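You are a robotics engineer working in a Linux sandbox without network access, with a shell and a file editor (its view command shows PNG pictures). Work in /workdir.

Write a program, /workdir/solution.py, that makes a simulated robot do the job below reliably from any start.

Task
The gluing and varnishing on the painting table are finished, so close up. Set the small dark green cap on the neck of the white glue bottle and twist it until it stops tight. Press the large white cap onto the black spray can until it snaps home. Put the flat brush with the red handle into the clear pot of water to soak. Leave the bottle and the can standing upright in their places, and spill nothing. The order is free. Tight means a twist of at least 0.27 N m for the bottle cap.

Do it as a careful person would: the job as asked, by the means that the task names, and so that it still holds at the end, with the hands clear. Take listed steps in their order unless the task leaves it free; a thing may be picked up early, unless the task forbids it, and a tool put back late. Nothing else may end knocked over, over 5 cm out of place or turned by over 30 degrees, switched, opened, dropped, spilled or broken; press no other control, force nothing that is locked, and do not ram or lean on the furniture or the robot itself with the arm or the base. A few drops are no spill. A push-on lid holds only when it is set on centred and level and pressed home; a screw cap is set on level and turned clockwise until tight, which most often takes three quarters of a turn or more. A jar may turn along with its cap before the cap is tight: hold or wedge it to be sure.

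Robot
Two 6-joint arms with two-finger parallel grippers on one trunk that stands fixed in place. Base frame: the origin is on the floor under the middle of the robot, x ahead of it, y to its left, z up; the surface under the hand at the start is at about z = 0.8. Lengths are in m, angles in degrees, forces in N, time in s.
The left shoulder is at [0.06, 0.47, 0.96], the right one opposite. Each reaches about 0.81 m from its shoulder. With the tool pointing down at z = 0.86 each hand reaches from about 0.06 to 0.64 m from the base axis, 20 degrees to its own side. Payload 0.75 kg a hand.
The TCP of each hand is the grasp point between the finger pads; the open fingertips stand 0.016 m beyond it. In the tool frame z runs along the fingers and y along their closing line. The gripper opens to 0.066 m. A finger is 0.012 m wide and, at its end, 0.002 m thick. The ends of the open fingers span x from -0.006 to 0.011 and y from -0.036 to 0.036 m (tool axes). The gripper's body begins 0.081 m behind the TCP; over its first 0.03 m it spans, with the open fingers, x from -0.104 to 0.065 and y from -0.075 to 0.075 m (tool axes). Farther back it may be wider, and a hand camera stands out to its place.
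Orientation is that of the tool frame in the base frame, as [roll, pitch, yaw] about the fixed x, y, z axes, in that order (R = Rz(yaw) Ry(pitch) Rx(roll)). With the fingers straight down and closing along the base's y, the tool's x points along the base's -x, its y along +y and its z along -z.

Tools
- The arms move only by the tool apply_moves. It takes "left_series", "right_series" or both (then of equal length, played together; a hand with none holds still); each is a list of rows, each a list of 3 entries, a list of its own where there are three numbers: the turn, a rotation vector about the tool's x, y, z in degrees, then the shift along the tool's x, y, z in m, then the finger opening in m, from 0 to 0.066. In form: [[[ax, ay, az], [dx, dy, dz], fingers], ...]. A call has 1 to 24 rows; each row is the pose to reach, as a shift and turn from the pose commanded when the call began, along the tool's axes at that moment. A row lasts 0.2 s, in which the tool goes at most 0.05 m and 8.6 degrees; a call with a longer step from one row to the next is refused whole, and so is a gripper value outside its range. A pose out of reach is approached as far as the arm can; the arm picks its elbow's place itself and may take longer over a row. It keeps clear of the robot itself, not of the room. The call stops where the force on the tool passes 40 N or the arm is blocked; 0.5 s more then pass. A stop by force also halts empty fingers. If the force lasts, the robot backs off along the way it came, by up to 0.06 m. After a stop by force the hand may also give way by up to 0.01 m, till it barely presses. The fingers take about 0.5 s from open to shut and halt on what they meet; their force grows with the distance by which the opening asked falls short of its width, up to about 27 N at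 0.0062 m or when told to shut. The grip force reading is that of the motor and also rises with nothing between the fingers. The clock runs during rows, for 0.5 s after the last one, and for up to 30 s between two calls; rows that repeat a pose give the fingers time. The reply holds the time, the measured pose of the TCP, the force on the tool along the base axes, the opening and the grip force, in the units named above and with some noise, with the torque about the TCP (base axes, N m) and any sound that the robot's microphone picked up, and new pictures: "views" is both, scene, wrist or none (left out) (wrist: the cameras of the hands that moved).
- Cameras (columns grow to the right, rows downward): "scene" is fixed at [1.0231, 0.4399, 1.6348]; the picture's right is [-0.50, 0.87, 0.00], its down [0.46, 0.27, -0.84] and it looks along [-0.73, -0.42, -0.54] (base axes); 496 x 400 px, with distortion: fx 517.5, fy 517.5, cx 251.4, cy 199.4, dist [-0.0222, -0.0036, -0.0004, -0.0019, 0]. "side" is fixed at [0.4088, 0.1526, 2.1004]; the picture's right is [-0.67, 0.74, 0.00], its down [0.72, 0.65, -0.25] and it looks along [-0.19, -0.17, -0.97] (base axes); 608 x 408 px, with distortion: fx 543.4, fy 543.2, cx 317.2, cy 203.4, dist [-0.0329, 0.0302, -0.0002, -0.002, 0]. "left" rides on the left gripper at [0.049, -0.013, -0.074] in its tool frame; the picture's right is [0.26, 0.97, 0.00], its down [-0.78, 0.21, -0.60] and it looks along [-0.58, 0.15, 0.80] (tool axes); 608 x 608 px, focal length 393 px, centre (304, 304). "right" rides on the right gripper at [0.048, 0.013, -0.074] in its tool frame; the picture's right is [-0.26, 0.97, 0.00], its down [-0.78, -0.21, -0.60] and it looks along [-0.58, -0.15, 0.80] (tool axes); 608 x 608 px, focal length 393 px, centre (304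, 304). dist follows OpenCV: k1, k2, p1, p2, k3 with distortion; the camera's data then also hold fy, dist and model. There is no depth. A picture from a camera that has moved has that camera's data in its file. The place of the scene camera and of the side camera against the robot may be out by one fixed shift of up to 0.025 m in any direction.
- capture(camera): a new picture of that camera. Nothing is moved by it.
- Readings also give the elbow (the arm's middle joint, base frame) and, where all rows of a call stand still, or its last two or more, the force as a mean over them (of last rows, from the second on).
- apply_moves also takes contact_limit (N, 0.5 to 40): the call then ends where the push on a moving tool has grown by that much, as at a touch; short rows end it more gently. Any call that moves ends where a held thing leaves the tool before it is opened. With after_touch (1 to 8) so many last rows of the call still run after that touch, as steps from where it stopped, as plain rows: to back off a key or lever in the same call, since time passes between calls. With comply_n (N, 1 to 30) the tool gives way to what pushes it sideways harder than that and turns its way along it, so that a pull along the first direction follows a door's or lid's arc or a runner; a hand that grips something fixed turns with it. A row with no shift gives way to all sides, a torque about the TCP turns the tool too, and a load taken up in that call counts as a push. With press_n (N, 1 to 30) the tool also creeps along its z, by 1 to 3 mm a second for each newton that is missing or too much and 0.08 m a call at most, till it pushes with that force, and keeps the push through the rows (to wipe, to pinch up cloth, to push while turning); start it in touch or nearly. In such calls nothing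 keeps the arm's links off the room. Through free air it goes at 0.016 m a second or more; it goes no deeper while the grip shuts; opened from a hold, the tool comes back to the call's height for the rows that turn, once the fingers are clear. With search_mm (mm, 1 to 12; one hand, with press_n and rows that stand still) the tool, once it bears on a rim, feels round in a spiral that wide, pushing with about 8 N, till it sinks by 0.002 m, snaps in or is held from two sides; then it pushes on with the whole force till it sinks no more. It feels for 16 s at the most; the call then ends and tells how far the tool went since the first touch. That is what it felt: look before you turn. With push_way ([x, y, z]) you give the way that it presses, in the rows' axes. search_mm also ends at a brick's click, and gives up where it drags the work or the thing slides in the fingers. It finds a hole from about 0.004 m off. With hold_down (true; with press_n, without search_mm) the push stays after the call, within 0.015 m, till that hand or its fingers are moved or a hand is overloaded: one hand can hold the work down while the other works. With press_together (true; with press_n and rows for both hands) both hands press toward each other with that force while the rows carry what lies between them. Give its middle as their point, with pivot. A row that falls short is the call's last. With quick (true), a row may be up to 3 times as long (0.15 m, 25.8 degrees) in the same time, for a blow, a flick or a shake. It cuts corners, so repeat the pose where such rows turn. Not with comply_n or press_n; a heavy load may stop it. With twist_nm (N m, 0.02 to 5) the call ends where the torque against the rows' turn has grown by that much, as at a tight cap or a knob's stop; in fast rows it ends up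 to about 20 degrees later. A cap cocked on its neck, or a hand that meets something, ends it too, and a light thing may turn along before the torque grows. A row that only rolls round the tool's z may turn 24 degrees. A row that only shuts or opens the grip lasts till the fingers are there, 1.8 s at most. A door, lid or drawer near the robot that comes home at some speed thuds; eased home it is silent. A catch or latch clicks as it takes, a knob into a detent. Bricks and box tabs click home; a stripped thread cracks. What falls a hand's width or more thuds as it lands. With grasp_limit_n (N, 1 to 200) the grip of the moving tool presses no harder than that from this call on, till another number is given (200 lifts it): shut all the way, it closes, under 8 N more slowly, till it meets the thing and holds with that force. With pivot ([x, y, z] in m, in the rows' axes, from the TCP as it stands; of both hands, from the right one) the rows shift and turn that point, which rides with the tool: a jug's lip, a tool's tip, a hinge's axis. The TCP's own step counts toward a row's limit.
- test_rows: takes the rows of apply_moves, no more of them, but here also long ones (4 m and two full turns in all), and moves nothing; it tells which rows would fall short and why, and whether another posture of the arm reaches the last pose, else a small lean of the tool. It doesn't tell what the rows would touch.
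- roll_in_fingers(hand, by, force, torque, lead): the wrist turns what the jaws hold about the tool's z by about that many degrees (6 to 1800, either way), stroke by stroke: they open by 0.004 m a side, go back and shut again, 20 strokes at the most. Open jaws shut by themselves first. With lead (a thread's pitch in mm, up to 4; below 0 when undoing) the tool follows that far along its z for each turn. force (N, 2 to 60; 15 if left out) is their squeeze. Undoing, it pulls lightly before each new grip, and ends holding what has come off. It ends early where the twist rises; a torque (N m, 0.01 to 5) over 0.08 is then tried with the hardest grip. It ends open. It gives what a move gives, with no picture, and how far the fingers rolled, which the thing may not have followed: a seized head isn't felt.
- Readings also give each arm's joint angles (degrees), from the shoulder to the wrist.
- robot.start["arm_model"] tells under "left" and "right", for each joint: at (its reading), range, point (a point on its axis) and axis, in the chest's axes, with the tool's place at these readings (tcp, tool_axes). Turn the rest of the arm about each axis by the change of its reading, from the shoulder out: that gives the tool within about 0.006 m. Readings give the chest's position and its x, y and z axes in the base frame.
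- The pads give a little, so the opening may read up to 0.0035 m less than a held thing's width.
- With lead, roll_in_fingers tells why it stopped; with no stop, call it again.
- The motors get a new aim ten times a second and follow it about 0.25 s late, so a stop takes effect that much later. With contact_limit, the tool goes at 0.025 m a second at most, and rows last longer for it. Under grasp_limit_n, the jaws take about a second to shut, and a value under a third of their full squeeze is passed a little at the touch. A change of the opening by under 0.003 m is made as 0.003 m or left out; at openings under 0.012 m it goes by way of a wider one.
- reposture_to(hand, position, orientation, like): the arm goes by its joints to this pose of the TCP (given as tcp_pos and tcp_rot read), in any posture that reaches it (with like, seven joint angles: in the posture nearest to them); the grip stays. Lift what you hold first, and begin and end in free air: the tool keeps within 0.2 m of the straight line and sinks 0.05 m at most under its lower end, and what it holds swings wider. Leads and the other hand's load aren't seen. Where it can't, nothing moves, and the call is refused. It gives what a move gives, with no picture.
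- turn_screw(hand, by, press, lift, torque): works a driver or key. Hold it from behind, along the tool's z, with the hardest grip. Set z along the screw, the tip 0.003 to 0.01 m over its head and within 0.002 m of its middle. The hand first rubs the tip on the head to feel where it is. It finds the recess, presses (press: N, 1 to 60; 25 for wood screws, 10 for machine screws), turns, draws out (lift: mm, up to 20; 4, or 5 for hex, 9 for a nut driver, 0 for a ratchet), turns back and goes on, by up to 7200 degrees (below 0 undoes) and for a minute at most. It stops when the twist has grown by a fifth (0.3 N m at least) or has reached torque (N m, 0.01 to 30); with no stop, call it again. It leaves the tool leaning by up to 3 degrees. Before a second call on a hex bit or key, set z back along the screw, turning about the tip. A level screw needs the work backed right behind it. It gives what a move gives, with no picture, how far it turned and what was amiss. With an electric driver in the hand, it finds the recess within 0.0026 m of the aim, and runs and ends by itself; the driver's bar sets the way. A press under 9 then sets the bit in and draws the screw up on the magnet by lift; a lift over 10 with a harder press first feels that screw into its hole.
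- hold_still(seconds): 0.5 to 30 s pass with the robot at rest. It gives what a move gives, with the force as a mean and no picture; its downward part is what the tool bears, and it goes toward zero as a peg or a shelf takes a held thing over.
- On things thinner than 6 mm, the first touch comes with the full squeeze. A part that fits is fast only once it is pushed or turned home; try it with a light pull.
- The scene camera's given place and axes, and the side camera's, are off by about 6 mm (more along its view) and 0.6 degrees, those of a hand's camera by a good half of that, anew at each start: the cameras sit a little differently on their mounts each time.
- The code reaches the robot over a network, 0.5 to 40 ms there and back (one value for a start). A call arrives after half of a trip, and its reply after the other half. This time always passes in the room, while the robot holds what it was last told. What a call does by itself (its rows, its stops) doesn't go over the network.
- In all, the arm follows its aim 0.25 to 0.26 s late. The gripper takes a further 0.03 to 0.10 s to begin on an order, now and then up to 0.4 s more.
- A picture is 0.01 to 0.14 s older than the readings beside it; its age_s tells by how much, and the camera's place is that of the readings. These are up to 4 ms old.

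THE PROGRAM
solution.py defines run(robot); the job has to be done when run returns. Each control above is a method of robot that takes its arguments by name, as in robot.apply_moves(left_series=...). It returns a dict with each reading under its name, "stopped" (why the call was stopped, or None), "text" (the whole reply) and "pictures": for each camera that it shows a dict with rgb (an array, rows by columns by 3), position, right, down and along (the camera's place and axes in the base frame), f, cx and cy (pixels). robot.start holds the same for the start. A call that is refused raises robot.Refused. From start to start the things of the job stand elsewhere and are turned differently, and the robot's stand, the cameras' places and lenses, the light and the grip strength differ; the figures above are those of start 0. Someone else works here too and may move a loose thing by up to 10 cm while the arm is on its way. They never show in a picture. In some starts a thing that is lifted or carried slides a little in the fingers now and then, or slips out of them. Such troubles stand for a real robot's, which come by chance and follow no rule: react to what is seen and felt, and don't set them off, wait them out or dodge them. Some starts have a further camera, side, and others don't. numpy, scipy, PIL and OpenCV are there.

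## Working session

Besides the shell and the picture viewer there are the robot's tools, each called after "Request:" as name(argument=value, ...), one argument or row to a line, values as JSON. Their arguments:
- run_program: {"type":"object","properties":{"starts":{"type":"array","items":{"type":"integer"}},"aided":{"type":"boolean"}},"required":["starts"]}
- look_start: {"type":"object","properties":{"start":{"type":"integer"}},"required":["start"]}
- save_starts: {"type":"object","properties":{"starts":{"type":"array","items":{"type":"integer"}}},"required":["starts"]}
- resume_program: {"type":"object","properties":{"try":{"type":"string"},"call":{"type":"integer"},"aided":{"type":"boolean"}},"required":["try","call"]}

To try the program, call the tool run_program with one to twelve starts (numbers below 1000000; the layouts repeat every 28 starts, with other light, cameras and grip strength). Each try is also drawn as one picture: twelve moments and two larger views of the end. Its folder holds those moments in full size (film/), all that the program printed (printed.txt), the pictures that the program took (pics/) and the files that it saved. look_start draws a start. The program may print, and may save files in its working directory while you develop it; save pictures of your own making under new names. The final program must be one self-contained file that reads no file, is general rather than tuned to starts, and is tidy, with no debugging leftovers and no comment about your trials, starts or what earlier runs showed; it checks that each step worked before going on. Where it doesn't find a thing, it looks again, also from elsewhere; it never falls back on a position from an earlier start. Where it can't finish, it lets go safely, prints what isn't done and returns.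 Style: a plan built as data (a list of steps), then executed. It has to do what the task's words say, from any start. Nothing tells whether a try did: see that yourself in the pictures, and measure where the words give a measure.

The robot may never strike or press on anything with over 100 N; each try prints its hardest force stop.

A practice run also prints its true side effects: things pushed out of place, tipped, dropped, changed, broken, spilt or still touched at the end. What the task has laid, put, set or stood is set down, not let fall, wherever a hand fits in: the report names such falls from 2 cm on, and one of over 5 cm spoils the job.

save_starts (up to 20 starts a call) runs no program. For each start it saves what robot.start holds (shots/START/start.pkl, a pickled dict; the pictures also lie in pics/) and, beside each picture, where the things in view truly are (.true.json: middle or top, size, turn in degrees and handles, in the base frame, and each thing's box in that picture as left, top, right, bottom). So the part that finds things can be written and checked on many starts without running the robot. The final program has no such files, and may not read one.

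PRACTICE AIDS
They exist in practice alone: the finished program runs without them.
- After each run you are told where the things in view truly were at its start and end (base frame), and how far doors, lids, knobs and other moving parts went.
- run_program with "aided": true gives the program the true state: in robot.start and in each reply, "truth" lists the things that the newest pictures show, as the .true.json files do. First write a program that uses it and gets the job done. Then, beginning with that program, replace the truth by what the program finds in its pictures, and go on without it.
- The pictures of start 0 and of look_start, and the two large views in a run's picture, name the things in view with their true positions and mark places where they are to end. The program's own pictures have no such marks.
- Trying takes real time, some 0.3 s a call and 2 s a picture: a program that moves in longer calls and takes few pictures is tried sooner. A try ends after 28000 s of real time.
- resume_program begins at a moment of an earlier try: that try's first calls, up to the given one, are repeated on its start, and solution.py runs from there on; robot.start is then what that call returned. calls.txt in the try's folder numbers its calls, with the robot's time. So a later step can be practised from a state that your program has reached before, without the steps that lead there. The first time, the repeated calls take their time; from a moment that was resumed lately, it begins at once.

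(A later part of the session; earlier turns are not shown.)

```bash
cd /workdir/dev; cat src/1_geometry.py src/2_arm.py
```

```text
"""Close up the painting table: cap the spray can and the glue bottle, and put the brush to soak.

The hand cameras survey the table, which also calibrates both arms. Each thing is then found by
fitting its outline to the pictures, and looked at again from close by before it is touched.
Lengths are in metres, angles in degrees, forces in newtons.
"""
from contextlib import suppress
from copy import copy
from dataclasses import dataclass, replace
from functools import cache
from itertools import combinations, cycle, islice, product

import cv2
import numpy as np
from scipy.spatial import cKDTree
from scipy.spatial.transform import Rotation

TABLE = 0.8
UP = np.array([0.0, 0.0, 1.0])


class Trouble(Exception):
    """A step did not work."""


# ---------------------------------------------------------------- geometry

def unit(v):
    return v / np.maximum(np.linalg.norm(v, axis=-1, keepdims=True), 1e-12)


def turn(axis, degrees):
    """Rotation matrices about the x, y or z axis."""
    angle = np.radians(degrees)
    k = 'xyz'.index(axis)
    i, j = (k + 1) % 3, (k + 2) % 3
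    R = np.zeros(np.shape(angle) + (3, 3))
    R[..., k, k] = 1
    R[..., i, i] = R[..., j, j] = np.cos(angle)
    R[..., j, i], R[..., i, j] = np.sin(angle), -np.sin(angle)
    return R


def from_rotvec(v):
    return Rotation.from_rotvec(v, degrees=True).as_matrix()


def to_rotvec(R):
    return Rotation.from_matrix(R).as_rotvec(degrees=True)


def swing(a, b):
    """The least rotation that takes direction a to direction b."""
    return Rotation.align_vectors([b], [a])[0].as_matrix()


def angle_between(a, b):
    return np.degrees(np.arccos(np.clip(unit(a) @ unit(b), -1, 1)))


def bearing(v):
    return np.degrees(np.arctan2(v[1], v[0]))


def pointing(heading, tilt=0.0, roll=0.0):
    """Tool axes: fingers down, leant by tilt toward heading, then rolled about themselves."""
    return turn('z', heading) @ turn('y', 180 - tilt) @ turn('z', roll)


class Pose:
    """A place p with axes R; both may have a leading batch axis."""

    def __init__(self, p=(0, 0, 0), R=np.eye(3)):
        self.p, self.R = np.array(p, float), np.array(R, float)

    @property
    def axis(self):
        return self.R[..., 2]

    def __call__(self, points):
        """Take an array of points from this frame into its parent."""
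        return np.asarray(points) @ self.R.swapaxes(-1, -2) + self.p[..., None, :]

    def __matmul__(self, other):
        return Pose(self.p + self.R @ other.p, self.R @ other.R)

    def inverse(self):
        return Pose(-self.R.T @ self.p, self.R.T)

    def shifted(self, shift):
        return Pose(self.p + shift, self.R)

    def over(self, point):
        """The same pose, shifted level until it is straight over or under a point."""
        return self.shifted((point - self.p) * [1, 1, 0])

    def nudged(self, six):
        """Shift and turn along the pose's own axes."""
        return self @ Pose(six[:3], from_rotvec(six[3:]))

    def offset_to(self, other):
        """The shift and turn, along the pose's own axes, that lead to another pose."""
        step = self.inverse() @ other
        return np.r_[step.p, to_rotvec(step.R)]


def jacobian(function, x, step=1e-3):
    value = function(x)
    return value, np.stack([(function(x + d) - value) / step for d in np.eye(len(x)) * step], -1)


def robust_step(x, residual, slope, scale, noise):
    """One Gauss-Newton step that ignores residuals far over scale; x has a unit normal prior."""
    weight = 1 / (1 + (residual / scale) ** 2) ** 2 / noise ** 2
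    normal = slope.T @ (slope * weight[:, None]) + np.eye(len(x))
    return x - np.linalg.solve(normal, slope.T @ (weight * residual) + x)


def block(near, far, spacing=0.009):
    """Points on a solid between two rectangles, each given as (x0, x1, y0, y1, z)."""
    near, far = np.array(near), np.array(far)
    span = np.maximum(near[[1, 3]] - near[[0, 2]], far[[1, 3]] - far[[0, 2]])
    counts = np.ceil(np.abs(np.r_[span, far[4] - near[4]]) / spacing).astype(int) + 1
    grid = np.stack(np.meshgrid(*[np.linspace(0, 1, n) for n in counts]), -1).reshape(-1, 3)
    u, v, w = grid[((grid == 0) | (grid == 1)).any(1)].T
    x0, x1, y0, y1, z = (near + w[:, None] * (far - near)).T
    return np.c_[x0 + u * (x1 - x0), y0 + v * (y1 - y0), z]


# ---------------------------------------------------------------- the arms

UPPER_ARM, ELBOW_OFFSET, FOREARM, HAND_LENGTH = 0.3, 0.06, 0.3, 0.1997
LINK_RADIUS = 0.035
JOINT_LOW = np.array([-170, -98, 8, -165, -98, -165])
JOINT_HIGH = np.array([170, 65, 172, 165, 120, 165])
FRICTION_BAND = np.array([0.04, 0.85, 0.2, 0.08, 0.2, 0.06])  # how far a joint trails its command
JOINT_LEVERS = np.radians([0.6, 0.6, 0.5, 0.2, 0.25, 0.12])  # the hand's travel for each degree
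WRIST_TO_TOOL = turn('y', 90)
STRAIGHT_WRIST = 12  # within this bend of the wrist, rows cannot steer the arm
FULLY_OPEN = 0.066
PLATFORM_EDGE, PLATFORM_TOP = 0.195, 0.825
LEAST_ROOM, AMPLE_ROOM, SAFE_ROOM = 0.007, 0.025, 0.05

# The hand in its tool frame: finger rail, motor, the two cameras and the wrist.
HAND_BODY = np.vstack([block((*face, z0), (*face, z1), 0.012) for face, z0, z1 in [
    ((-0.017, 0.021, -0.076, 0.076), -0.097, -0.073),
    ((-0.040, 0.018, -0.020, 0.020), -0.135, -0.097),
    ((-0.115, -0.060, -0.023, 0.023), -0.140, -0.095),
    ((0.042, 0.063, -0.027, 0.027), -0.093, -0.070),
    ((-0.022, 0.022, -0.022, 0.022), -0.200, -0.135)]])
# One finger, with its pad in the plane y = 0.
FINGER_BASE = (-0.021, 0.021, 0.0, 0.032)
FINGER = np.vstack([block((*FINGER_BASE, -0.05), (-0.003, 0.007, 0.0, 0.002, 0.016)),
                    block((*FINGER_BASE, -0.073), (*FINGER_BASE, -0.05), 0.012)])
FINGER_OUTLINE = np.array([[13.7, 15.45, -15.2], [7.4, 2.1, 16.0], [7.4, 0.07, 16.0],
                           [-2.3, -0.04, 15.85], [-17.15, 4.05, -25.2]]) / 1000
PAD_MIDDLE, PAD_END, PAD_TIP = np.array([[0.0025, 0.0, z] for z in (0.0, 0.009, 0.0115)])


def both_fingers(points, opening):
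    """Points of one finger, placed on both sides of the jaws."""
    one = points + [0, opening / 2, 0]
    return [one, one * [1, -1, 1]]


class Arm:
    """One arm. Its joint angles q are the true ones: the readings plus the calibrated offsets."""

    def __init__(self, robot, name):
        self.robot, self.name = robot, name
        self.side = 1 if name == 'left' else -1
        self.shoulder = np.array([0.06, 0.47 * self.side, 0.96])
        self.offsets = np.zeros(6)
        self.opening = FULLY_OPEN
        self.reports = ''  # the words of its replies
        self.held = self.hold = None  # the thing in the jaws and its pose in the tool frame
        self.read(robot.start)
        self.command = self.reading
        self.slack = np.zeros(6)  # where each command stands within its joint's friction band
        self.camera_as_read = self.frames(self.reading)[0].inverse() @ camera_pose(
            robot.start['pictures'][name])
        self.camera = self.camera_as_read

    # Kinematics

    def frames(self, q):
        """The tool's pose, the elbow and the wrist centre at these joint angles."""
        q = np.moveaxis(np.asarray(q, float), -1, 0)
        waist = turn('z', -self.side * q[0])
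        elbow = self.shoulder + waist @ turn('y', q[1]) @ [ELBOW_OFFSET, 0, UPPER_ARM]
        forearm = waist @ turn('y', q[1] + q[2] - 90)
        wrist = elbow + FOREARM * forearm[..., 0]
        R = (forearm @ turn('x', -self.side * q[3]) @ turn('y', q[4])
             @ turn('x', -self.side * q[5]) @ WRIST_TO_TOOL)
        return Pose(wrist + HAND_LENGTH * R[..., 2], R), elbow, wrist

    def solve(self, pose, near=None):
        """Joint angles for a pose, with the wrist bent the way that is nearer to near, or None."""
        near = [0, 0, 0, 0, 90, 0] if near is None else near
        x, y, z = pose.p - HAND_LENGTH * pose.axis - self.shoulder
        upper, kink = np.hypot(UPPER_ARM, ELBOW_OFFSET), np.arctan2(ELBOW_OFFSET, UPPER_ARM)
        cosine = (x * x + y * y + z * z - upper ** 2 - FOREARM ** 2) / (2 * upper * FOREARM)
        if abs(cosine) > 0.97:
            return None
        bend = np.arccos(cosine)
        lean = np.arctan2(np.hypot(x, y), z) - np.arctan2(
            FOREARM * np.sin(bend), upper + FOREARM * cosine)
        waist, shoulder, elbow = np.degrees([np.arctan2(y, x), lean - kink, bend + kink])
        M = (turn('z', waist) @ turn('y', shoulder + elbow - 90)).T @ pose.R @ WRIST_TO_TOOL.T
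        choices = [np.r_[waist, shoulder, elbow, np.degrees([
            np.arctan2(s * M[1, 0], -s * M[2, 0]), s * np.arccos(np.clip(M[0, 0], -1, 1)),
            np.arctan2(s * M[0, 1], s * M[0, 2])])] for s in (1, -1)]
        choices = np.array(choices) * [-self.side, 1, 1, -self.side, 1, -self.side]
        q = min(choices, key=lambda q: np.abs(q - near)[3:5].sum())
        return q if np.all(q >= JOINT_LOW) and np.all(q <= JOINT_HIGH) else None

    def sharpen(self, q, pose):
        """Refine coarse joint readings with the finer reading of the tool's pose."""
        weight = np.array([2e4, 2e4, 2e4, 30, 30, 30])
        error, slope = jacobian(lambda a: weight * pose.offset_to(self.frames(a)[0]), q)
        return q - np.linalg.solve(slope.T @ slope + 30 * np.eye(6), slope.T @ error)

    def line(self, start, goal, spacing=0.01):
        """Joint angles along a straight move from posture start to pose goal, or None."""
        origin = self.frames(start)[0]
        six = origin.offset_to(goal)
        count = int(max(np.linalg.norm(six[:3]) / spacing, np.linalg.norm(six[3:]) / 3)) + 1
        path = [start]
        for k in range(1, count + 1):
            q = self.solve(origin.nudged(six * k / count), path[-1])
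            if q is None or np.abs(q - path[-1]).max() > 25:
                return None
            path.append(q)

    def at_ease(self, q):
        """Whether postures keep away from the joints' limits and from a straight wrist or elbow."""
        return bool(np.all((q > JOINT_LOW + [6, 6, 22, 6, 6, 6]) & (q < JOINT_HIGH - 6))
                    and np.all(np.abs(q[..., 4]) > STRAIGHT_WRIST + 3))

    def stopovers(self, start, goal):
        """Easy postures in front of the robot, round the way between two others and above it."""
        dice, count = np.random.default_rng(0), 250
        share, scale = dice.uniform([-0.3, 0.1], [1.3, 1.8], (count, 2)).T[..., None]
        scatter = dice.normal([0, -12, 2, 0, 8, 0], [8, 9, 10, 15, 15, 25], (count, 6))
        return [q for q in start + share.clip(0, 1) * (goal - start) + scale * scatter
                if self.at_ease(q) and q[1] > -40 and q[2] < 125 and self.frames(q)[0].p[0] > 0.2]

    def link_points(self, q):
        """Points along the middle of the upper arm and the forearm."""
        _, elbow, wrist = self.frames(q)
        share = np.linspace(0, 1, 12)[:, None]
        elbow, wrist = elbow[..., None, :], wrist[..., None, :]
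        return np.concatenate([elbow + share * (end - elbow) for end in (self.shoulder, wrist)], -2)

    # Readings

    def read(self, reply):
        def get(key):
            return np.array(reply[f'{self.name}_{key}'], float)
        R = Rotation.from_euler('xyz', get('tcp_rot'), degrees=True).as_matrix()
        self.reading = self.sharpen(np.delete(get('joint angles'), 2), Pose(get('tcp_pos'), R))
        self.width = float(get('gripper_width'))
        self.force, self.moment = get('wrist_force'), get('moment')

    @property
    def q(self):
        return self.reading + self.offsets

    @property
    def pose(self):
        return self.frames(self.q)[0]

    @property
    def load(self):
        """Points of the held thing in the tool frame."""
        return self.hold(self.held.shape.points) if self.held else np.zeros((0, 3))

    def is_empty(self):
        return self.width < 0.005

    # Motion

    def note(self, reply, command=None):
        """Take in the reply to a move, and the joint command that it ended on if that is known."""
        lag = lag_before = self.command - self.reading
        self.read(reply)
        self.reports += reply['text']
        if command is not None and not reply['stopped']:
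            lag = np.clip(command - self.reading, -3, 3)
        self.command = self.reading + lag
        self.slack = np.clip(self.slack + lag - lag_before, -FRICTION_BAND, FRICTION_BAND)

    def play(self, commands, **options):
        """Send up to 24 joint commands as rows."""
        base = self.frames(self.command)[0]
        steps = [base.offset_to(self.frames(command)[0]) for command in commands]
        rows = [[six[3:].tolist(), six[:3].tolist(), self.opening] for six in steps]
        reply = self.robot.apply_moves(**{f'{self.name}_series': rows}, **options)
        self.note(reply, None if 'press_n' in options else commands[-1])
        if reply['stopped']:
            raise Trouble(reply['stopped'])

    def reposture(self, q):
        """Go to a posture by the joints."""
        command = self.command + q - self.q
        pose = self.frames(command)[0]
        reply = self.robot.reposture_to(
            hand=self.name, position=pose.p.tolist(), like=np.insert(command, 2, 0).tolist(),
            orientation=Rotation.from_matrix(pose.R).as_euler('xyz', degrees=True).tolist())
        self.note(reply, command)
        if reply['stopped'] or np.abs(self.q - q).max() > 15:
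            raise Trouble(f'the {self.name} arm did not get to its new posture')

    def follow(self, path, pace=1.0):
        """Move along a path of postures, easing in and out and leading each joint's friction."""
        path = np.vstack([self.q, path[1:]])
        tool = self.frames(path)[0]
        turned = np.linalg.norm(to_rotvec(tool.R[:-1].swapaxes(1, 2) @ tool.R[1:]), axis=1)
        moved = np.linalg.norm(np.diff(tool.p, axis=0), axis=1)
        swung = np.abs(np.diff(path, axis=0)).max(1)
        rows = np.max([moved / 0.018, turned / 4.2, swung / 5], axis=0) / pace
        rows = np.r_[0, np.cumsum(rows + 1e-9)]
        phase = np.linspace(0, 1, int(rows[-1]) + 2)
        marks = rows[-1] * (phase - 0.6 * np.sin(2 * np.pi * phase) / (2 * np.pi))
        postures = np.stack([np.interp(marks, rows, joint) for joint in path.T], 1)
        aims, slack = [self.q + self.slack], self.slack
        for previous, q in zip(postures, postures[1:]):
            slack = np.clip(slack + 8 * (q - previous), -FRICTION_BAND, FRICTION_BAND)
            aims.append(q + slack)
        for first in range(0, len(aims) - 1, 24):
            part = np.array(aims[first:first + 25])
            self.play(self.command + part[1:] - part[0])
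            if np.linalg.norm(self.frames(part[-1])[0].p - self.pose.p) > 0.045:
                raise Trouble(f'the {self.name} arm fell short')

    def sweep(self, path):
        """Follow a long path, which may lead through postures with a straight wrist."""
        straight = np.abs(path[:, 4]) < STRAIGHT_WRIST
        first = np.r_[straight, True].argmax()
        if first > 1:
            self.follow(path[:first])
        if first < len(path):
            last = first + np.r_[~straight[first:-1], True].argmax()
            self.reposture(path[last])
            if last < len(path) - 1:
                self.sweep(path[last:])

    def slide(self, goal, pace=1.0):
        """Move straight to a pose."""
        path = self.line(self.q, goal)
        if path is None:
            raise Trouble(f'the {self.name} arm cannot make the move')
        self.follow(path, pace)

    def reach(self, goal, pace=1.0, tolerance=0.002):
        """Move straight to a pose through free air and settle there.

        The big joints stick too much for fine moves, so the wrist takes out the last sideways
        error, with a little roll to and fro that works it loose.
        """
        for attempt in range(3):
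            if attempt and np.linalg.norm(goal.p - self.pose.p) < 0.002:
                break
            self.slide(goal, pace)
        for _ in range(4):
            pose, _, wrist = self.frames(self.q)
            if np.linalg.norm(np.cross(goal.p - pose.p, pose.axis)) < tolerance:
                break
            R = swing(pose.axis, unit(goal.p - wrist)) @ pose.R
            q = self.solve(Pose(wrist + HAND_LENGTH * R[:, 2], R), self.q)
            if q is not None:
                self.follow([self.q, q + [0, 0, 0, 0, 0, 3.5], q])

    def jaws(self, opening):
        self.opening = opening
        self.play([self.command] * 3)

    def clockwise(self, degrees):
        """The change of the joints that turns the tool clockwise about its fingers."""
        return np.array([0, 0, 0, 0, 0, -self.side * degrees])

    def roll(self, degrees):
        for _ in range(2):
            self.play(np.linspace(self.command, self.command + self.clockwise(degrees / 2), 9)[1:])

    def press(self, force, rows=8, change=0.0):
        """Push straight down, while the joints' commands change by so much."""
        commands = np.linspace(self.command, self.command + change, rows + 1)[1:]
        self.play(commands, press_n=force, push_way=(-self.frames(self.command)[0].R[2]).tolist())

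    def press_until(self, done, forces):
        """Push down harder and harder, taking back what the soft joints give way to the side."""
        start = self.pose
        for force in forces:
            q = self.solve(Pose(self.pose.p, start.R).over(start.p), self.q)
            self.press(force, change=0.0 if q is None else q - self.q)
            if done():
                return True
        return False

    def lower_to_touch(self):
        """Go down until the hand or its load bears on something."""
        for _ in range(8):
            height = self.pose.p[2]
            self.press(2, 24)
            if height - self.pose.p[2] < 0.01:
                return


@dataclass
class Move:
    """Poses to pass through, the posture at the first of them, and the room on the way."""
    poses: list
    posture: np.ndarray
    room: float
    score: float = 0.0


class Obstacles:
    """What an arm has to keep clear of: the things, the other arm and the furniture."""

    def __init__(self, arm, clouds, other, opening, load):
        self.arm, self.ends = arm, np.vstack([*both_fingers(FINGER, opening), load])
        other_hand = other.pose(np.vstack([HAND_BODY, *both_fingers(FINGER, other.width)]))
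        self.solids = cKDTree(np.vstack([other_hand, *clouds]), balanced_tree=False)
        self.links = cKDTree(other.link_points(other.q))

    def gaps(self, points, radius=0.0):
        """How far balls round these points are from the nearest obstacle, up to the safe margin."""
        solids, links = (
            tree.query(points, distance_upper_bound=SAFE_ROOM + girth)[0] - girth
            for tree, girth in ((self.solids, radius), (self.links, radius + LINK_RADIUS)))
        return np.minimum(solids, links).clip(None, SAFE_ROOM)

    @staticmethod
    def headroom(points):
        """Each point's distance from the table top and from the robot's platform."""
        beyond = np.maximum(points[..., [0, 2]] - [PLATFORM_EDGE, PLATFORM_TOP], 0)
        return np.minimum(points[..., 2] - TABLE, np.linalg.norm(beyond, axis=-1))

    def clearance(self, path, dip=0.0, stride=1):
        """The room that arm, hand and load have at each posture of a path.

        The fingers and the load may come closer to the table by dip.
        """
        tool, links = self.arm.frames(path)[0], self.arm.link_points(path)
        body, ends = tool(HAND_BODY[::stride]), tool(self.ends[::stride])
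        return np.min([room.min(1) for room in (
            self.gaps(body), self.gaps(ends), self.gaps(links, LINK_RADIUS), self.headroom(body),
            self.headroom(ends) + dip, self.headroom(links) - LINK_RADIUS)], axis=0)

    def rate(self, poses, near, needed):
        """The straight move through poses, if the arm can make it with the needed room."""
        arm = self.arm
        last = arm.solve(poses[-1], near)
        if last is None or not arm.at_ease(last) or self.clearance([last], 0.03, 5) <= needed:
            return None
        path = [arm.solve(poses[0], near)]
        for pose in poses[1:]:
            leg = None if path[-1] is None else arm.line(path[-1], pose, 0.025)
            path.extend([None] if leg is None else leg[1:])
        if path[-1] is None or not arm.at_ease(np.array(path)):
            return None
        reserve = 0.0007 * (min(q[2] for q in path) - 20)  # a stretched arm is clumsy
        for stride in (7, 1):
            room = min(reserve, self.clearance(path, 0.03, stride).min())
            if room <= needed:
                return None
        return Move(poses, path[0], room)

    def choose(self, options, near=None, least=LEAST_ROOM):
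        """Of (cost, poses) pairs, take a cheap one with ample room."""
        best = None
        for cost, poses in sorted(options, key=lambda option: option[0]):
            needed = max(least, best.score + cost) if best else least
            if needed >= AMPLE_ROOM:
                break
            move = self.rate(poses, near, needed)
            if move:
                best = replace(move, score=min(move.room, AMPLE_ROOM) - cost)
        if best is None:
            raise Trouble(f'the {self.arm.name} hand has no room to work')
        return best

    def way_up(self, q, high):
        """Postures straight up from q that lose no room: all if high, else up to the most room."""
        pose, path = self.arm.frames(q)[0], [q]
        for height in np.arange(0.02, 0.25, 0.02):
            q = self.arm.solve(pose.shifted(height * UP), path[-1])
            if q is None or np.abs(q - path[-1]).max() > 15 or abs(q[4]) < STRAIGHT_WRIST + 3:
                break
            path.append(q)
        room = self.clearance(path).clip(None, 0.04)
        room = room[np.minimum.accumulate(room) > room[0] - 0.003]
        return path[:len(room) if high else room.argmax() + 1]

    def way_across(self, start, goal, wanted):
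        """A short path with the wanted room between two postures, by way of stopovers; or None."""
        def span(change):
            return np.linalg.norm(change * JOINT_LEVERS, axis=-1)

        def leg(i, j):
            return np.linspace(stops[i], stops[j], int(lengths[i, j] / 0.015) + 2)

        @cache
        def is_free(i, j):
            path = leg(i, j)
            from_ends = span(path[:, None] - stops[:2])
            needed = np.minimum(wanted, (at_ends + 3 * wanted * from_ends).min(1))
            return all(np.all(self.clearance(path[::k], stride=k) >= needed[::k]) for k in (5, 1))

        stops = np.array([start, goal, *self.arm.stopovers(start, goal)])
        lengths, at_ends = span(stops[:, None] - stops), self.clearance(stops[:2]) - 0.003
        costs = lengths[0, :, None] + lengths + lengths[1] + 0.3 * (lengths > 0)
        detours = np.transpose(np.unravel_index(costs.argsort(None), costs.shape)).tolist()
        for i, j in islice(((i, j) for i, j in detours if is_free(0, i) and is_free(j, 1)), 100):
            if is_free(i, j):
                return [*leg(0, i), *leg(i, j), *leg(j, 1)]
        return None

    def route(self, goal):
        """A path from the present posture to goal that keeps well clear between its ends."""
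        for wanted, high in product((0.035, 0.02, 0.01), (False, True)):
            rise, descent = self.way_up(self.arm.q, high), self.way_up(goal, high)[::-1]
            across = self.way_across(rise[-1], descent[0], wanted)
            if across:
                return np.array([*rise, *across, *descent])
        raise Trouble(f'the {self.arm.name} arm has no clear way')


def camera_pose(picture):
    axes = np.array([picture['right'], picture['down'], picture['along']], float).T
    return Pose(picture['position'], Rotation.from_matrix(axes).as_matrix())
```

```bash
cd /workdir/dev; cat src/3_vision.py src/4_calibration.py src/5_things.py
```

```text
# ---------------------------------------------------------------- pictures

class View:
    """A picture from a hand camera, placed by the arm's calibration."""

    def __init__(self, arm, picture):
        self.arm, self.opening = arm, arm.width
        self.rgb = picture['rgb']
        self.image = cv2.GaussianBlur(self.rgb.astype(np.float32), (0, 0), 0.8)
        self.focal, self.centre = picture['f'], np.array([picture['cx'], picture['cy']]) - 0.5
        tool = camera_pose(picture) @ arm.camera_as_read.inverse()
        self.reading = arm.sharpen(arm.reading, tool)
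        self.free = np.ones(self.rgb.shape[:2], np.uint8)  # pixels that the hand does not cover

    @property
    def tool(self):
        return self.arm.frames(self.reading + self.arm.offsets)[0]

    @property
    def pose(self):
        return self.tool @ self.arm.camera

    def project(self, points, frame=Pose()):
        """Pixels of points that are given in a frame."""
        local = (self.pose.inverse() @ frame)(points)
        return local[..., :2] / np.maximum(local[..., 2:], 0.01) * self.focal + self.centre

    def rays(self, pixels):
        """Unit directions through pixels, in the camera's axes."""
        return unit(np.c_[(pixels - self.centre) / self.focal, np.ones(len(pixels))])

    def cover(self, points, frame):
        """Rule out the part of the picture that a convex body hides."""
        points = points[(self.pose.inverse() @ frame)(points)[:, 2] > 0.005]
        if len(points):
            hull = cv2.convexHull(self.project(points, frame).clip(-5000, 5000).astype(np.int32))
            cv2.fillConvexPoly(self.free, hull, 0)
            cv2.polylines(self.free, [hull], True, 0, 8)

    def cover_fingers(self, opening=None):
        self.free = np.ones_like(self.free)
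        for finger in both_fingers(FINGER[FINGER[:, 2] > -0.06], opening or self.opening):
            self.cover(finger, self.tool)

    def look_up(self, image, pixels):
        """An image's values at pixels; 0 beyond its border."""
        column, row = np.moveaxis(np.rint(pixels).astype(int), -1, 0)
        rows, columns = image.shape[:2]
        inside = (column > 2) & (row > 2) & (column < columns - 3) & (row < rows - 3)
        return (image[row * inside, column * inside].T * inside.T).T

    def grain(self):
        """The direction of the edges round each pixel, as doubled angles."""
        field = edge_directions(self.image, 4) * self.free
        real, imaginary = (cv2.GaussianBlur(part, (0, 0), 3) for part in (field.real, field.imag))
        return real + 1j * imaginary

    def trace(self, outline, pose):
        """The points of an outline that are in sight, with their pixels and normals."""
        points, tangents = outline((pose.inverse() @ self.pose).p)
        pixels = self.project(points, pose)
        normals = unit(self.project(points + 1e-4 * tangents, pose) - pixels)[:, ::-1] * [1, -1]
        seen = self.look_up(self.free, pixels) > 0
        return points[seen], pixels[seen], normals[seen]

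    def edges(self, pixels, normals, reach):
        """Distance along each normal to the best edge within reach, and that edge's contrast.

        Only edges that run square to the normal count.
        """
        steps = np.arange(-reach - 2, reach + 3)
        lines = pixels[:, None] + normals[:, None] * steps[:, None]
        sideways = normals[:, None, ::-1] * [1, -1]
        profiles = np.array([cv2.remap(self.image, (lines + k * sideways).astype(np.float32), None,
                                       cv2.INTER_LINEAR, borderMode=cv2.BORDER_REPLICATE)
                             for k in (-1.5, 0, 1.5)])
        slope = np.linalg.norm((profiles[:, :, 2:] - profiles[:, :, :-2]).mean(0), axis=2)
        skew = np.linalg.norm(profiles[2] - profiles[0], axis=2)[:, 2:-2] / 1.5
        before, here, after = slope[:, :-2], slope[:, 1:-1], slope[:, 2:]
        peaks = ((here >= before) & (here >= after) & (skew < 0.45 * here)) * here
        peaks = peaks * self.look_up(self.free, lines[:, 2:-2])
        best = np.argmax(np.sqrt(peaks) * np.exp(-0.5 * (steps[2:-2] / reach) ** 2), axis=1)
        a, b, c, contrast = (v[np.arange(len(best)), best] for v in (before, here, after, peaks))
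        return best - reach + (c - a) / np.maximum(4 * b - 2 * a - 2 * c, 1e-6), contrast


def edge_directions(image, faint):
    """Each pixel's edge normal as a doubled angle; edges that are much over faint count in full."""
    root = np.sqrt(image)
    slope = cv2.Sobel(root, -1, 1, 0) + 1j * cv2.Sobel(root, -1, 0, 1)
    return (slope ** 2).sum(2) / ((np.abs(slope) ** 2).sum(2) + faint)


def fit_outline(outline, place, x, views, reaches):
    """Move a model until its outline lies on the edges in the views.

    outline(eye) gives points and tangents in the model's frame; place(x) gives the model's pose
    for x, in standard deviations. Returns the pose and the share of the outline that has an edge.
    """
    pose, support = place(x), 0.0
    for reach in reaches:
        nearby = [place(x + d) for d in np.eye(len(x)) * 1e-3]
        gaps, slopes, hits = [], [], []
        for view in views:
            points, pixels, normals = view.trace(outline, pose)
            if len(points) < 8:
                continue
            gap, contrast = view.edges(pixels, normals, reach)
            slope = np.stack([((view.project(points, other) - pixels) * normals).sum(1) / 1e-3
                              for other in nearby], 1)
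            gaps.append(gap[contrast > 4])
            slopes.append(slope[contrast > 4])
            distance = np.linalg.norm(pose(points) - view.pose.p, axis=1)
            tolerance = np.maximum(1.2, 4e-4 * view.focal / distance)
            hits.extend((contrast > 4) & (np.abs(gap) < tolerance))
        if not hits:
            return pose, 0.0
        gaps, slopes, start = np.concatenate(gaps), np.vstack(slopes), x
        for scale in (1.0, 0.6, 0.4):
            x = robust_step(x, slopes @ (x - start) - gaps, slopes, scale * reach, 1 + reach / 3)
        pose, support = place(x), np.sum(hits) / max(len(hits), 50)
    return pose, support


def polyline(corners, spacing):
    """Points and tangents along a chain of corners."""
    pieces = []
    for a, b in zip(corners, corners[1:]):
        count = int(np.linalg.norm(b - a) / spacing) + 1
        share = (np.arange(count)[:, None] + 0.5) / count
        pieces.append(np.c_[a + share * (b - a), np.tile(unit(b - a), (count, 1))])
    pieces = np.vstack(pieces)
    return pieces[:, :3], pieces[:, 3:]


# ---------------------------------------------------------------- calibration

def calibrate_camera(arm, views):
    """Find the camera's place on the hand from the fingers, which stay sharp in a mean picture."""
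    mean = copy(views[0])
    mean.image, mean.free = np.mean([v.image for v in views], 0), np.ones_like(mean.free)
    sides = [polyline(corners, 0.0012) for corners in both_fingers(FINGER_OUTLINE, FULLY_OPEN)]
    outline = [np.vstack(parts) for parts in zip(*sides)]
    spread = np.array([0.004, 0.004, 0.004, 0.5, 0.5, 0.5])
    camera, tool = mean.pose, mean.tool

    def fit(guess):
        def place(x):
            return camera @ camera.nudged((guess + x) * spread).inverse() @ tool
        return fit_outline(lambda eye: outline, place, np.zeros(6), [mean], (20, 12, 8, 5, 3))

    guesses = product(*[np.linspace(-2.1, 2.1, 7)] * 2, (-1.6, 0, 1.6), [0], [0], [0])
    fingers, support = best_fit(fit(np.array(guess)) for guess in guesses)
    if support < 0.8:
        raise Trouble(f'the {arm.name} camera does not show its fingers')
    arm.camera = fingers.inverse() @ camera


def features(view):
    """Rays, descriptors and 'lies on wood' flags of a view's feature points."""
    grey = cv2.cvtColor(view.rgb, cv2.COLOR_RGB2GRAY)
    sift = cv2.SIFT_create(1500, contrastThreshold=0.012, enable_precise_upscale=True)
    keys, descriptors = sift.detectAndCompute(grey, view.free)
    if len(keys) < 2:
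        return np.zeros((2, 3)), np.zeros((2, 128)), np.zeros(2, bool)
    pixels = np.array([key.pt for key in keys])
    red, _, blue = cv2.blur(view.image, (11, 11))[tuple(pixels[:, ::-1].astype(int).T)].T
    return (view.rays(pixels), np.sqrt(descriptors / descriptors.sum(1, keepdims=True)),
            (red > 1.15 * blue) & (red > 70))


def match(a, b):
    """Index pairs of descriptors that are clearly each other's best match."""
    likeness = a @ b.T
    best = likeness.argmax(1)
    second, first = np.partition(likeness, -2, axis=1)[:, -2:].T
    good = (1 - first < 0.56 * (1 - second)) & (likeness.argmax(0)[best] == np.arange(len(a)))
    return np.nonzero(good)[0], best[good]


def calibrate_joints(arms, views):
    """Find the joint offsets at which all views agree with each other and with the table's plane.

    Each camera may also lean a little about the fingertips, which the fingers alone cannot tell.
    """
    found = [features(view) for view in views]
    rows = []
    for i, j in combinations(range(len(views)), 2):
        if np.linalg.norm(views[i].pose.p - views[j].pose.p) > 0.03:
            (rays_a, a, wood_a), (rays_b, b, wood_b) = found[i], found[j]
            m, n = match(a, b)
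            if len(m) >= 10:
                on_wood = wood_a[m] & wood_b[n]
                pairs = np.c_[np.full((len(m), 2), (i, j)), rays_a[m], rays_b[n], on_wood]
                rows.append(pairs[::len(m) // 120 + 1])
    if len(rows) < len(views):
        raise Trouble('the pictures have too little in common')
    rows = np.vstack(rows)
    (first, second), wood = rows[:, :2].T.astype(int), rows[:, 8] > 0
    spread = np.array([0.7, 0.7, 0.7, 2.5, 2.5, 2.5, 0.3, 0.3])
    cameras = [arm.camera for arm in arms]

    def errors(x):
        """Pixel distances from the epipolar lines, and along them for points on the table."""
        for arm, camera, angles in zip(arms, cameras, x.reshape(2, 8) * spread):
            arm.offsets, arm.camera = angles[:6], Pose(R=from_rotvec([*angles[6:], 0])) @ camera
        poses = [view.pose for view in views]
        p, R = np.array([c.p for c in poses]), np.array([c.R for c in poses])
        a = np.einsum('nij,nj->ni', R[first], rows[:, 2:5])
        b = np.einsum('nij,nj->ni', R[second], rows[:, 5:8])
        baseline = unit(p[second] - p[first])
        normal_a, normal_b = np.cross(baseline, a), np.cross(baseline, b)
        across = (normal_a * b).sum(1) / np.sqrt((normal_a ** 2 + normal_b ** 2).sum(1))
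        hits = p[first] + a * ((TABLE - p[first, 2]) / np.minimum(a[:, 2], -0.05))[:, None]
        along = (np.cross(unit(hits - p[second]), b) * unit(normal_b)).sum(1)
        return np.r_[across, 0.7 * along[wood]] * views[0].focal

    x = np.zeros(16)
    for scale in (32, 24, 16, 12, 8, 6, 4, 3, 2, 1.4, 1, 0.7, 0.5, 0.5, 0.5):
        x = robust_step(x, *jacobian(errors, x), scale, max(scale, 1.5))
    if np.mean(np.abs(errors(x)[:len(rows)]) < 1) < 0.4:
        raise Trouble('the pictures do not agree with each other')


# ---------------------------------------------------------------- the things

class Round:
    """A round thing about its z axis. Profile and rings are (radius, height) pairs in mm."""

    yaws = [0]

    def __init__(self, profile, rings, clear=False, false_tilt=0):
        self.profile, self.rings, self.clear = np.array(profile) / 1000, rings, clear
        self.false_tilt = false_tilt  # the tilt that highlights on a rounded edge can feign
        self.marks = [self.circle(r, z, min(0.003, r / 8)) for r, z in np.array(rings) / 1000]
        self.radius, self.height = self.profile.max(0)
        section = np.vstack([[0, 0], self.profile, [0, self.height]])
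        line = polyline(np.insert(section, 1, 0, axis=1), 0.006)[0]
        self.points = np.vstack([self.circle(r, z, 0.006)[0]
                                 for r, z in np.vstack([line[:, ::2], self.profile])])

    @staticmethod
    def circle(radius, height, spacing):
        angle = np.linspace(0, 2 * np.pi, int(2 * np.pi * radius / spacing) + 4, endpoint=False)
        c, s = np.cos(angle), np.sin(angle)
        return np.c_[radius * c, radius * s, height + 0 * c], np.c_[-s, c, 0 * c]

    def radius_at(self, height):
        return np.interp(height, self.profile[:, 1], self.profile[:, 0], left=0, right=0)

    def with_cap(self, cap, height):
        """This shape under a cap that has its lower edge at a height."""
        def stack(own, added):
            return [(r, z) for r, z in own if z < edge - 1] + [(r, z + edge) for r, z in added]

        edge, waist = 1000 * height, (1000 * self.radius_at(height - 0.002), -0.5)
        return Round(stack(1000 * self.profile, [waist, *1000 * cap.profile]),
                     stack(self.rings, cap.rings))

    def width_at(self, tool):
        """How wide the thing is between the fingers of a tool that is placed in its frame."""
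        return 2 * self.radius_at(tool([[0, 0, 0], [0, 0, 0.015]])[:, 2]).max()

    @staticmethod
    def has_colour(views, pose):
        return True

    def outline(self, eye):
        """Points and tangents of the rings and of the silhouette, as far as the eye sees them."""
        parts = list(self.marks)
        wall, way = polyline(np.insert(self.profile, 1, 0, axis=1), 0.003)
        graze = (wall[:, 0] + way[:, 0] / way[:, 2] * (eye[2] - wall[:, 2])) / np.hypot(*eye[:2])
        keep = np.abs(graze) < 0.9
        for side in (1, -1):
            R = turn('z', bearing(eye) + side * np.degrees(np.arccos(graze[keep])))
            parts.append([np.einsum('nij,nj->ni', R, v[keep]) for v in (wall, way)])
        points, tangents = (np.vstack(v) for v in zip(*parts))
        if self.clear:
            return points, tangents
        distances = np.geomspace(0.002, 0.2, 20)[:, None]
        sight = points[:, None] + unit(eye - points)[:, None] * distances
        hidden = np.hypot(sight[..., 0], sight[..., 1]) < self.radius_at(sight[..., 2]) - 0.0004
        return points[~hidden.any(1)], tangents[~hidden.any(1)]


class Brush:
    """The flat brush: x runs from the handle's end to the bristles, and it lies on z = 0."""

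    yaws = range(0, 360, 4)
    clear, height, false_tilt = False, 0.01, 0
    SIDE = np.array([(-97, 1), (-90, 4), (-80, 6.3), (-65, 8), (-50, 8.3), (-35, 7.3), (-20, 5.3),
                     (-12, 5.2), (0, 7), (10, 10.3), (18, 12), (28, 12.3), (95, 12.5)]) / 1000
    INLAY = np.array([(-66.5, 0), (-64, 2.8), (-56, 4.3), (-38, 4.3), (-29, 2.8), (-26, 0)]) / 1000
    FERRULE = np.array([[(x, -11), (x, 11)] for x in (28.5, 59.5)]) / 1000
    RED = np.array([(x, 0, 8) for x in (-20, -10, 0, 10, 20)]) / 1000
    TIP = np.array([0.096, 0, 0.005])

    def __init__(self):
        def mark(chains, height):
            lines = [polyline(np.insert(chain, 2, height, axis=1), 0.003) for chain in chains]
            return [np.vstack(parts) for parts in zip(*lines)]
        self.marks = [mark([self.SIDE, self.SIDE * [1, -1]], 0.005),
                      mark([self.INLAY, self.INLAY * [1, -1], *self.FERRULE], 0.009)]
        self.points = np.vstack([self.marks[0][0][::2] + [0, 0, z] for z in (-0.004, 0.004)])

    def width_at(self, tool):
        return 2 * np.interp(tool([PAD_TIP])[0, 0], *self.SIDE.T)

    def has_colour(self, views, pose):
        """Whether the handle shows red in the views."""
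        colours = np.vstack([
            view.look_up(view.image * view.free[..., None], view.project(self.RED, pose))
            for view in views])
        red, green, blue = colours[colours.any(1)].T
        return np.sum((red > 1.6 * green) & (red > 1.6 * blue)) > 0.3 * len(red)

    def outline(self, eye):
        return [np.vstack(parts) for parts in zip(*self.marks)]


SHAPES = {
    'bottle': Round([(27, 0), (27.2, 95), (12, 138), (12, 157)],
                    [(27, 0), (27.4, 77.6), (27.4, 87.6), (10.7, 157)]),
    'bottle cap': Round([(15, 0), (15, 17), (13.8, 18)], [(15, 0), (13.8, 18)], false_tilt=7.5),
    'can': Round([(32.5, 0), (32.5, 188), (29, 190), (20, 205), (13.4, 209), (13.4, 213),
                  (6.5, 214), (5.9, 228.8)], [(32, 0), (32.5, 188.2), (13.4, 213), (5.9, 228.8)]),
    'can cap': Round([(33, 0), (31.9, 51.5), (30.5, 54)], [(33.1, 0), (31.4, 52.9)], false_tilt=6),
    'pot': Round([(46.5, 0), (46.5, 97), (43, 106), (42.5, 119)],
                 [(46, 0), (46.2, 40), (42.5, 119)], clear=True),
    'brush': Brush(),
}


# ---------------------------------------------------------------- finding the things

SCATTER = np.random.default_rng(0).normal(0, 1.5, (2500, 6))  # in standard deviations
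CELL = 0.002
GRID = np.stack(np.meshgrid(np.arange(0.15, 0.68, CELL), np.arange(-0.52, 0.52, CELL)), -1)


def shared_edges(views, height):
    """The edge directions, as doubled angles, that the views agree on in a level plane."""
    total, count = 0, 0.5
    for view in views:
        pixels = view.project(np.insert(GRID, 2, TABLE + height, axis=2)).astype(np.float32)
        seen = cv2.erode(view.look_up(view.free, pixels), np.ones((3, 3)))
        flattened = cv2.remap(view.image, pixels, None, cv2.INTER_LINEAR)
        total = total + seen * edge_directions(flattened, 10)
        count = count + seen
    return np.complex64(total / count)


def table_edge(views):
    """The x at which the bright table top begins."""
    strip = np.insert(GRID[np.abs(GRID[:, 0, 1]) < 0.3, :100], 2, TABLE, axis=2)
    shades = []
    for view in views:
        pixels = view.project(strip)
        seen = view.look_up(view.free, pixels)
        shades.append(np.where(seen, view.look_up(view.image[..., 0], pixels), np.nan))
    profile = np.nanpercentile(shades, 35, axis=(0, 1))
    rise = profile[4:] - profile[:-4]
    return strip[0, np.nonzero(rise > 0.6 * np.nanmax(rise))[0][-1] + 1, 0]


def candidates(shape, views, count=6):
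    """The likeliest poses for a shape that stands on the table."""
    fields = [shared_edges(views, points[0, 2]) for points, _ in shape.marks]
    scores = np.zeros((len(shape.yaws), *GRID.shape[:2]), np.float32)
    half = int(np.abs(shape.points[:, :2]).max() / CELL) + 2
    for score, yaw in zip(scores, shape.yaws):
        for field, mark in zip(fields, shape.marks):
            points, tangents = (v @ turn('z', yaw).T for v in mark)
            template = np.zeros((2 * half + 1, 2 * half + 1), np.complex64)
            column, row = np.rint(points[:, :2] / CELL).astype(int).T + half
            np.add.at(template, (row, column), -(tangents @ [1, 1j, 0]) ** 2)
            for part in (np.real, np.imag):
                score += cv2.filter2D(part(field), -1, part(template),
                                      borderType=cv2.BORDER_CONSTANT)
    best = scores.max(0)
    rows, columns = np.nonzero(best == cv2.dilate(best, np.ones((7, 7))))
    order = np.argsort(-best[rows, columns])[:count]
    return [Pose([*GRID[r, c], TABLE], turn('z', shape.yaws[scores[:, r, c].argmax()]))
            for r, c in zip(rows[order], columns[order])]


def fit_shape(shape, frame, spread, views, offset=Pose(), start=np.zeros(6)):
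    """Fit a shape at an offset from a frame, which may be off by spread in its own axes."""
    return fit_outline(shape.outline, lambda x: frame.nudged(x * spread) @ offset, start, views,
                       (16, 10, 6, 4, 3, 2))


def track(shape, frame, spread, view, offset=Pose()):
    """Fit a shape to one view, starting from the likeliest of many poses round the expected one."""
    points, tangents = (v[::2] for v in shape.outline(((frame @ offset).inverse() @ view.pose).p))
    scattered = Pose(SCATTER[:, :3] * spread[:3], from_rotvec(SCATTER[:, 3:] * spread[3:]))
    pixels, ahead = (view.project(scattered(offset(v)), frame)
                     for v in (points, points + 1e-4 * tangents))
    normals = unit(ahead - pixels) @ [1j, 1]
    scores = (view.look_up(view.grain(), pixels) * normals ** 2).real.mean(1)
    starts = [np.zeros(6), *SCATTER[np.argsort(-scores)[:5]]]
    return best_fit(fit_shape(shape, frame, spread, [view], offset, start) for start in starts)


def best_fit(fits):
    return max(fits, key=lambda fit: fit[1], default=(None, 0.0))
```

```bash
cd /workdir/dev; cat dbg.py full.py rv.py t14.py rep.py ed.py e3.py
```

```text
"""dev hooks: logs estimates against the truth, checkpoints"""
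import robo,pickle,os,time,traceback,numpy as np,cv2
from robo import *
from harness import Proxy
NM={'bottle':'glue bottle','bottle cap':'bottle cap','can':'spray can','can cap':'spray can cap','pot':'brush pot','brush':'small brush'}
def tr(r,name):
    t=r.truth.get(NM[name]); return t and (t['centre'],t.get('yaw'),t.get('tilt'))
def hook(r):
    last={}
    bf=robo.best_fit
    def best_fit(fits):
        o=bf(fits); last['fit']=o; return o
    robo.best_fit=best_fit
    loc=Scene.locate
    def locate(s,thing,views):
        b=thing.pose; ok=loc(s,thing,views); p,sup=last['fit']; t=tr(r,thing.name)
        r.say('LOCATE',thing.name,len(views),ok,'sup',round(sup,2),'p',p and p.p,'moved',b and p and np.round((p.p-b.p)*1e3,1),'err',t and p and np.round((p.p[:2]-t[0][:2])*1e3,1))
        return ok
    Scene.locate=locate
    sp=Scene.spot
    def spot(s,thing,view):
        b=thing.pose; ok=sp(s,thing,view); p,sup=last['fit']; t=tr(r,thing.name)
        r.say('locate',thing.name,1,ok,'sup',round(sup,2),'p',p.p,'moved',np.round((p.p-b.p)*1e3,1),'err',t and np.round((p.p[:2]-t[0][:2])*1e3,1))
        overlay(r,view,thing.shape,p,'loc_'+thing.name)
        return ok
    Scene.spot=spot
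    ch=Scene.check_hold
    def check_hold(s,arm,view):
        b=arm.hold; n=arm.held.name; sh=arm.held.shape
        try: return ch(s,arm,view)
        finally:
            p,sup=last['fit']; h=view.tool.inverse()@p
            r.say('hold',n,'sup',round(sup,2),'p',np.round(h.p*1e3,1),'change',np.round((h.p-b.p)*1e3,1),np.round(to_rotvec(h.R@b.R.T),1),'w',arm.width,'truth',tr(r,n))
            overlay(r,view,sh,p,'hold_'+n)
    Scene.check_hold=check_hold
    pr=Scene.seems_gone
    def seems_gone(s,thing,view):
        o=pr(s,thing,view); r.say('gone?',thing.name,int(o),round(last['fit'][1],2),tr(r,thing.name)); return o
    Scene.seems_gone=seems_gone
    lc=Job.leave_cap
    def leave_cap(s,arm,vessel,height):
        tk=robo.track
        def track(shape,*a):
            o=tk(shape,*a); r.say('presence',vessel.name,'' if shape is vessel.shape else 'capped',round(o[1],2),tr(r,vessel.name)); overlay(r,a[2],shape,o[0],'pres_'+vessel.name+'c'*(shape is not vessel.shape)); return o
        robo.track=track
        try: return lc(s,arm,vessel,height)
        finally: robo.track=tk
    Job.leave_cap=leave_cap
    ps=Arm.press
    def press(s,*a,**k):
        o=ps(s,*a,**k); r.say('press',a[:2],'p',s.pose.p,'F',s.force,'Mz',s.moment[2],'q6',round(s.q[5])); return o
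    Arm.press=press
    def wrap(f):
        def g(J):
            r.say('=====',f.__name__,r.last['time_s']); save(r,J,False)
            try: return f(J)
            except Exception as e: r.say('!!!!!',repr(e) if isinstance(e,Trouble) else traceback.format_exc()); raise
            finally:
                if f.__name__=='dip_brush' and 'fit' in last: r.say('brush fit',last['fit'][1],last['fit'][0].p,tr(r,'brush'))
        return g
    for t in {id(t):t for t in PLAN}.values(): t.steps=[wrap(f) for f in t.steps]
    Scene.make_safe=wrap(Scene.make_safe)
    sn=Scene.snap
    def snap(s,arm):
        last['view']=sn(s,arm); return last['view']
    Scene.snap=snap
    re=Arm.reach
    def reach(s,goal,*a,**k):
        n=r.n; o=re(s,goal,*a,**k); e=goal.offset_to(s.pose)
        r.say('reach',s.name,goal.p,'calls',r.n-n,'err',np.round(e[:3]*1e3,1),np.round(e[3:],1),'q',np.round(s.q)); return o
    Arm.reach=reach
    rp=Arm.reposture
    def reposture(s,q):
        q0=s.q; t=r.last['time_s']
        try: rp(s,q)
        finally: r.say('reposture',s.name,np.round(q0),'->',np.round(q),'err',np.round(s.q-q,1),'dt',r.last['time_s']-t)
    Arm.reposture=reposture
    jw=Arm.jaws
    def jaws(s,o,**k):
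        jw(s,o,**k); r.say('jaws',s.name,o,'->',s.width,'at',s.pose.p)
    Arm.jaws=jaws
def overlay(r,v,sh,pose,tag):
    im=v.rgb[...,::-1].copy(); im[v.free==0]=im[v.free==0]//2+np.uint8([60,0,0])
    uv=v.project(sh.outline((pose.inverse()@v.pose).p)[0],pose)
    for u in uv.clip(-1e4,1e4): cv2.circle(im,tuple(int(k) for k in np.rint(u*8)),9,(0,0,255),-1,cv2.LINE_AA,3)
    os.makedirs('ov',exist_ok=True); cv2.imwrite('ov/%03d_%s.jpg'%(r.n,tag.replace(' ','_')),im)
def save(r,S,say=True):
    S.robot=None; an=S.angles; S.angles=None
    for x in S.arms: x.robot=None
    pickle.dump((S,r.n,r.start,r.truth),open('ck_%03d.pkl'%r.n,'wb')); S.robot=r; S.angles=an
    for x in S.arms: x.robot=r
    if say: r.say('checkpoint',r.n)
def restore(r,f):
    S,r.n,r.start,r.truth=pickle.load(open(f,'rb')); S.robot=r; S.angles=cycle(OTHER_ANGLES); next(S.angles)
    for x in S.arms: x.robot=r
    return S
def state(r,a,*names):
    r.say('   ',a.name,'p',a.pose.p,'F',a.force,'M',a.moment,'w',a.width,'q6',round(a.q[5],1),*[tr(r,n) for n in names])
def guard(r,f):
    try: f()
    except Exception: r.say(traceback.format_exc())
    r.say('END',r.last['time_s'],'grip',max(l.get('left_grasp_force',0) for l in r.log),max(l.get('right_grasp_force',0) for l in r.log))
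    r.save()
import sys; sys.path.insert(0,'/workdir/dev')
import dbg,robo
def run(robot):
    r=dbg.Proxy(robot); dbg.hook(r); dbg.guard(r,lambda:robo.run(r))
"""views of a dev run, with the calibration of its checkpoint"""
from dbg import *
import glob,json,re
from PIL import Image
def views(run,ck=None,only=None):
    run='/workdir/runs/'+run; log=pickle.load(open(run+'/log.pkl','rb'))
    J=pickle.load(open(ck or sorted(glob.glob(run+'/ck_*.pkl'))[0],'rb'))[0]
    fs=sorted(f for f in glob.glob(run+'/pics/*.png') if not f.split('/')[-1].startswith('000')); V={}; k=0
    for l in log:
        if 'left_tcp_pos' in l:
            for a in J.arms: a.read(l)
        if l['call']=='capture':
            k+=1
            if only is not None and l['n'] not in only: continue
            (c,p),=l['pictures'].items(); p=dict(p,rgb=np.array(Image.open(fs[k-1]).convert('RGB')))
            v=View(getattr(J,c),p); v.cover_fingers(); v.truth={t['name']:t for t in l.get('truth') or []}; V[l['n']]=v
    return J,V
from rv import *
import sys
for d in sorted(glob.glob('/workdir/runs/03[46]_*')):
    run=d.split('/')[-1]; L=open(d+'/dev.txt').read().split('\n')
    ev=[(int(l.split()[0]),'can' if 'presence can' in l else 'bottle',l) for l in L if 'presence' in l and 'capped' in l]
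    cks=sorted(glob.glob(d+'/ck_*.pkl'))
    for n,name,l in ev:
        ck=[c for c in cks if int(c[-7:-4])<n][-1]
        k=[k for k in L if k.strip().split(' ')[0].isdigit() and int(k.split()[0])<n and 'locate %s 1 True'%name in k][-1]; n0=int(k.split()[0])
        J,V=views(run,ck,only={n,n0})
        t=J.things[name]; t.pose=Pose(eval(re.search(r' p (\[.*?\])',k)[1])); H=CAN_RIM if name=='can' else CAP_SEAT
        cap=SHAPES[name+' cap']; o=[]
        for m in (n0,n):
            if m==n:
                J.things.pop(name+' cap')
                for a in J.arms: a.held=None
            u=J.unhidden(V[m],t)
            for k in (1/3,1):
                p,sup=track(cap,t.pose,t.spread*k,u,Pose(UP*H)); o.append('%.2f %s'%(sup,np.round((p.p-t.pose.p-UP*H)*1e3).astype(int)))
        print(run,n,name,' | '.join(o),flush=True)
"""short report of dev runs"""
import sys,glob,re
for d in sorted(sum([glob.glob('/workdir/runs/'+a+'*') for a in sys.argv[1:]],[])):
    print('#####',d.split('/')[-1]); L=open(d+'/dev.txt').read().split('\n')
    for l in L:
        m=re.search(r'sup (\S+)',l); p=re.search(r'presence .* (0\.\d+|1\.0) \(',l)
        if any(k in l for k in('!!!!!','REFUSED','Traceback','Error','END','False',' >> ','make_safe')) and 'heard: snap' not in l or (m and float(m[1])<(.45 if 'LOCATE' in l else .55)) or (p and 'capped' in l and float(p[1])<.6): print(l[:200])
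    print(open(d+'/printed.txt').read().strip()[-600:])
def sub(f,a,b,n=1):
    s=open('/workdir/dev/src/'+f).read(); assert s.count(a)>=1,(f,a); s=s.replace(a,b) if n==0 else s.replace(a,b,n); open('/workdir/dev/src/'+f,'w').write(s)
def between(f,a,b,new):
    """replace from the start of a up to the start of b"""
    s=open('/workdir/dev/src/'+f).read(); i=s.index(a); j=s.index(b,i+1) if b else len(s); open('/workdir/dev/src/'+f,'w').write(s[:i]+new+s[j:])
import sys; sys.path.insert(0,'/workdir/dev')
import dbg,robo
from dbg import *
CK=open('/workdir/dev/ck.txt').read().strip()
def run(robot):
    r=dbg.Proxy(robot); dbg.hook(r)
    def go():
        J=restore(r,CK); r.say('===== press_can_cap'); J.press_can_cap(); r.say('===== done')
    dbg.guard(r,go)
```

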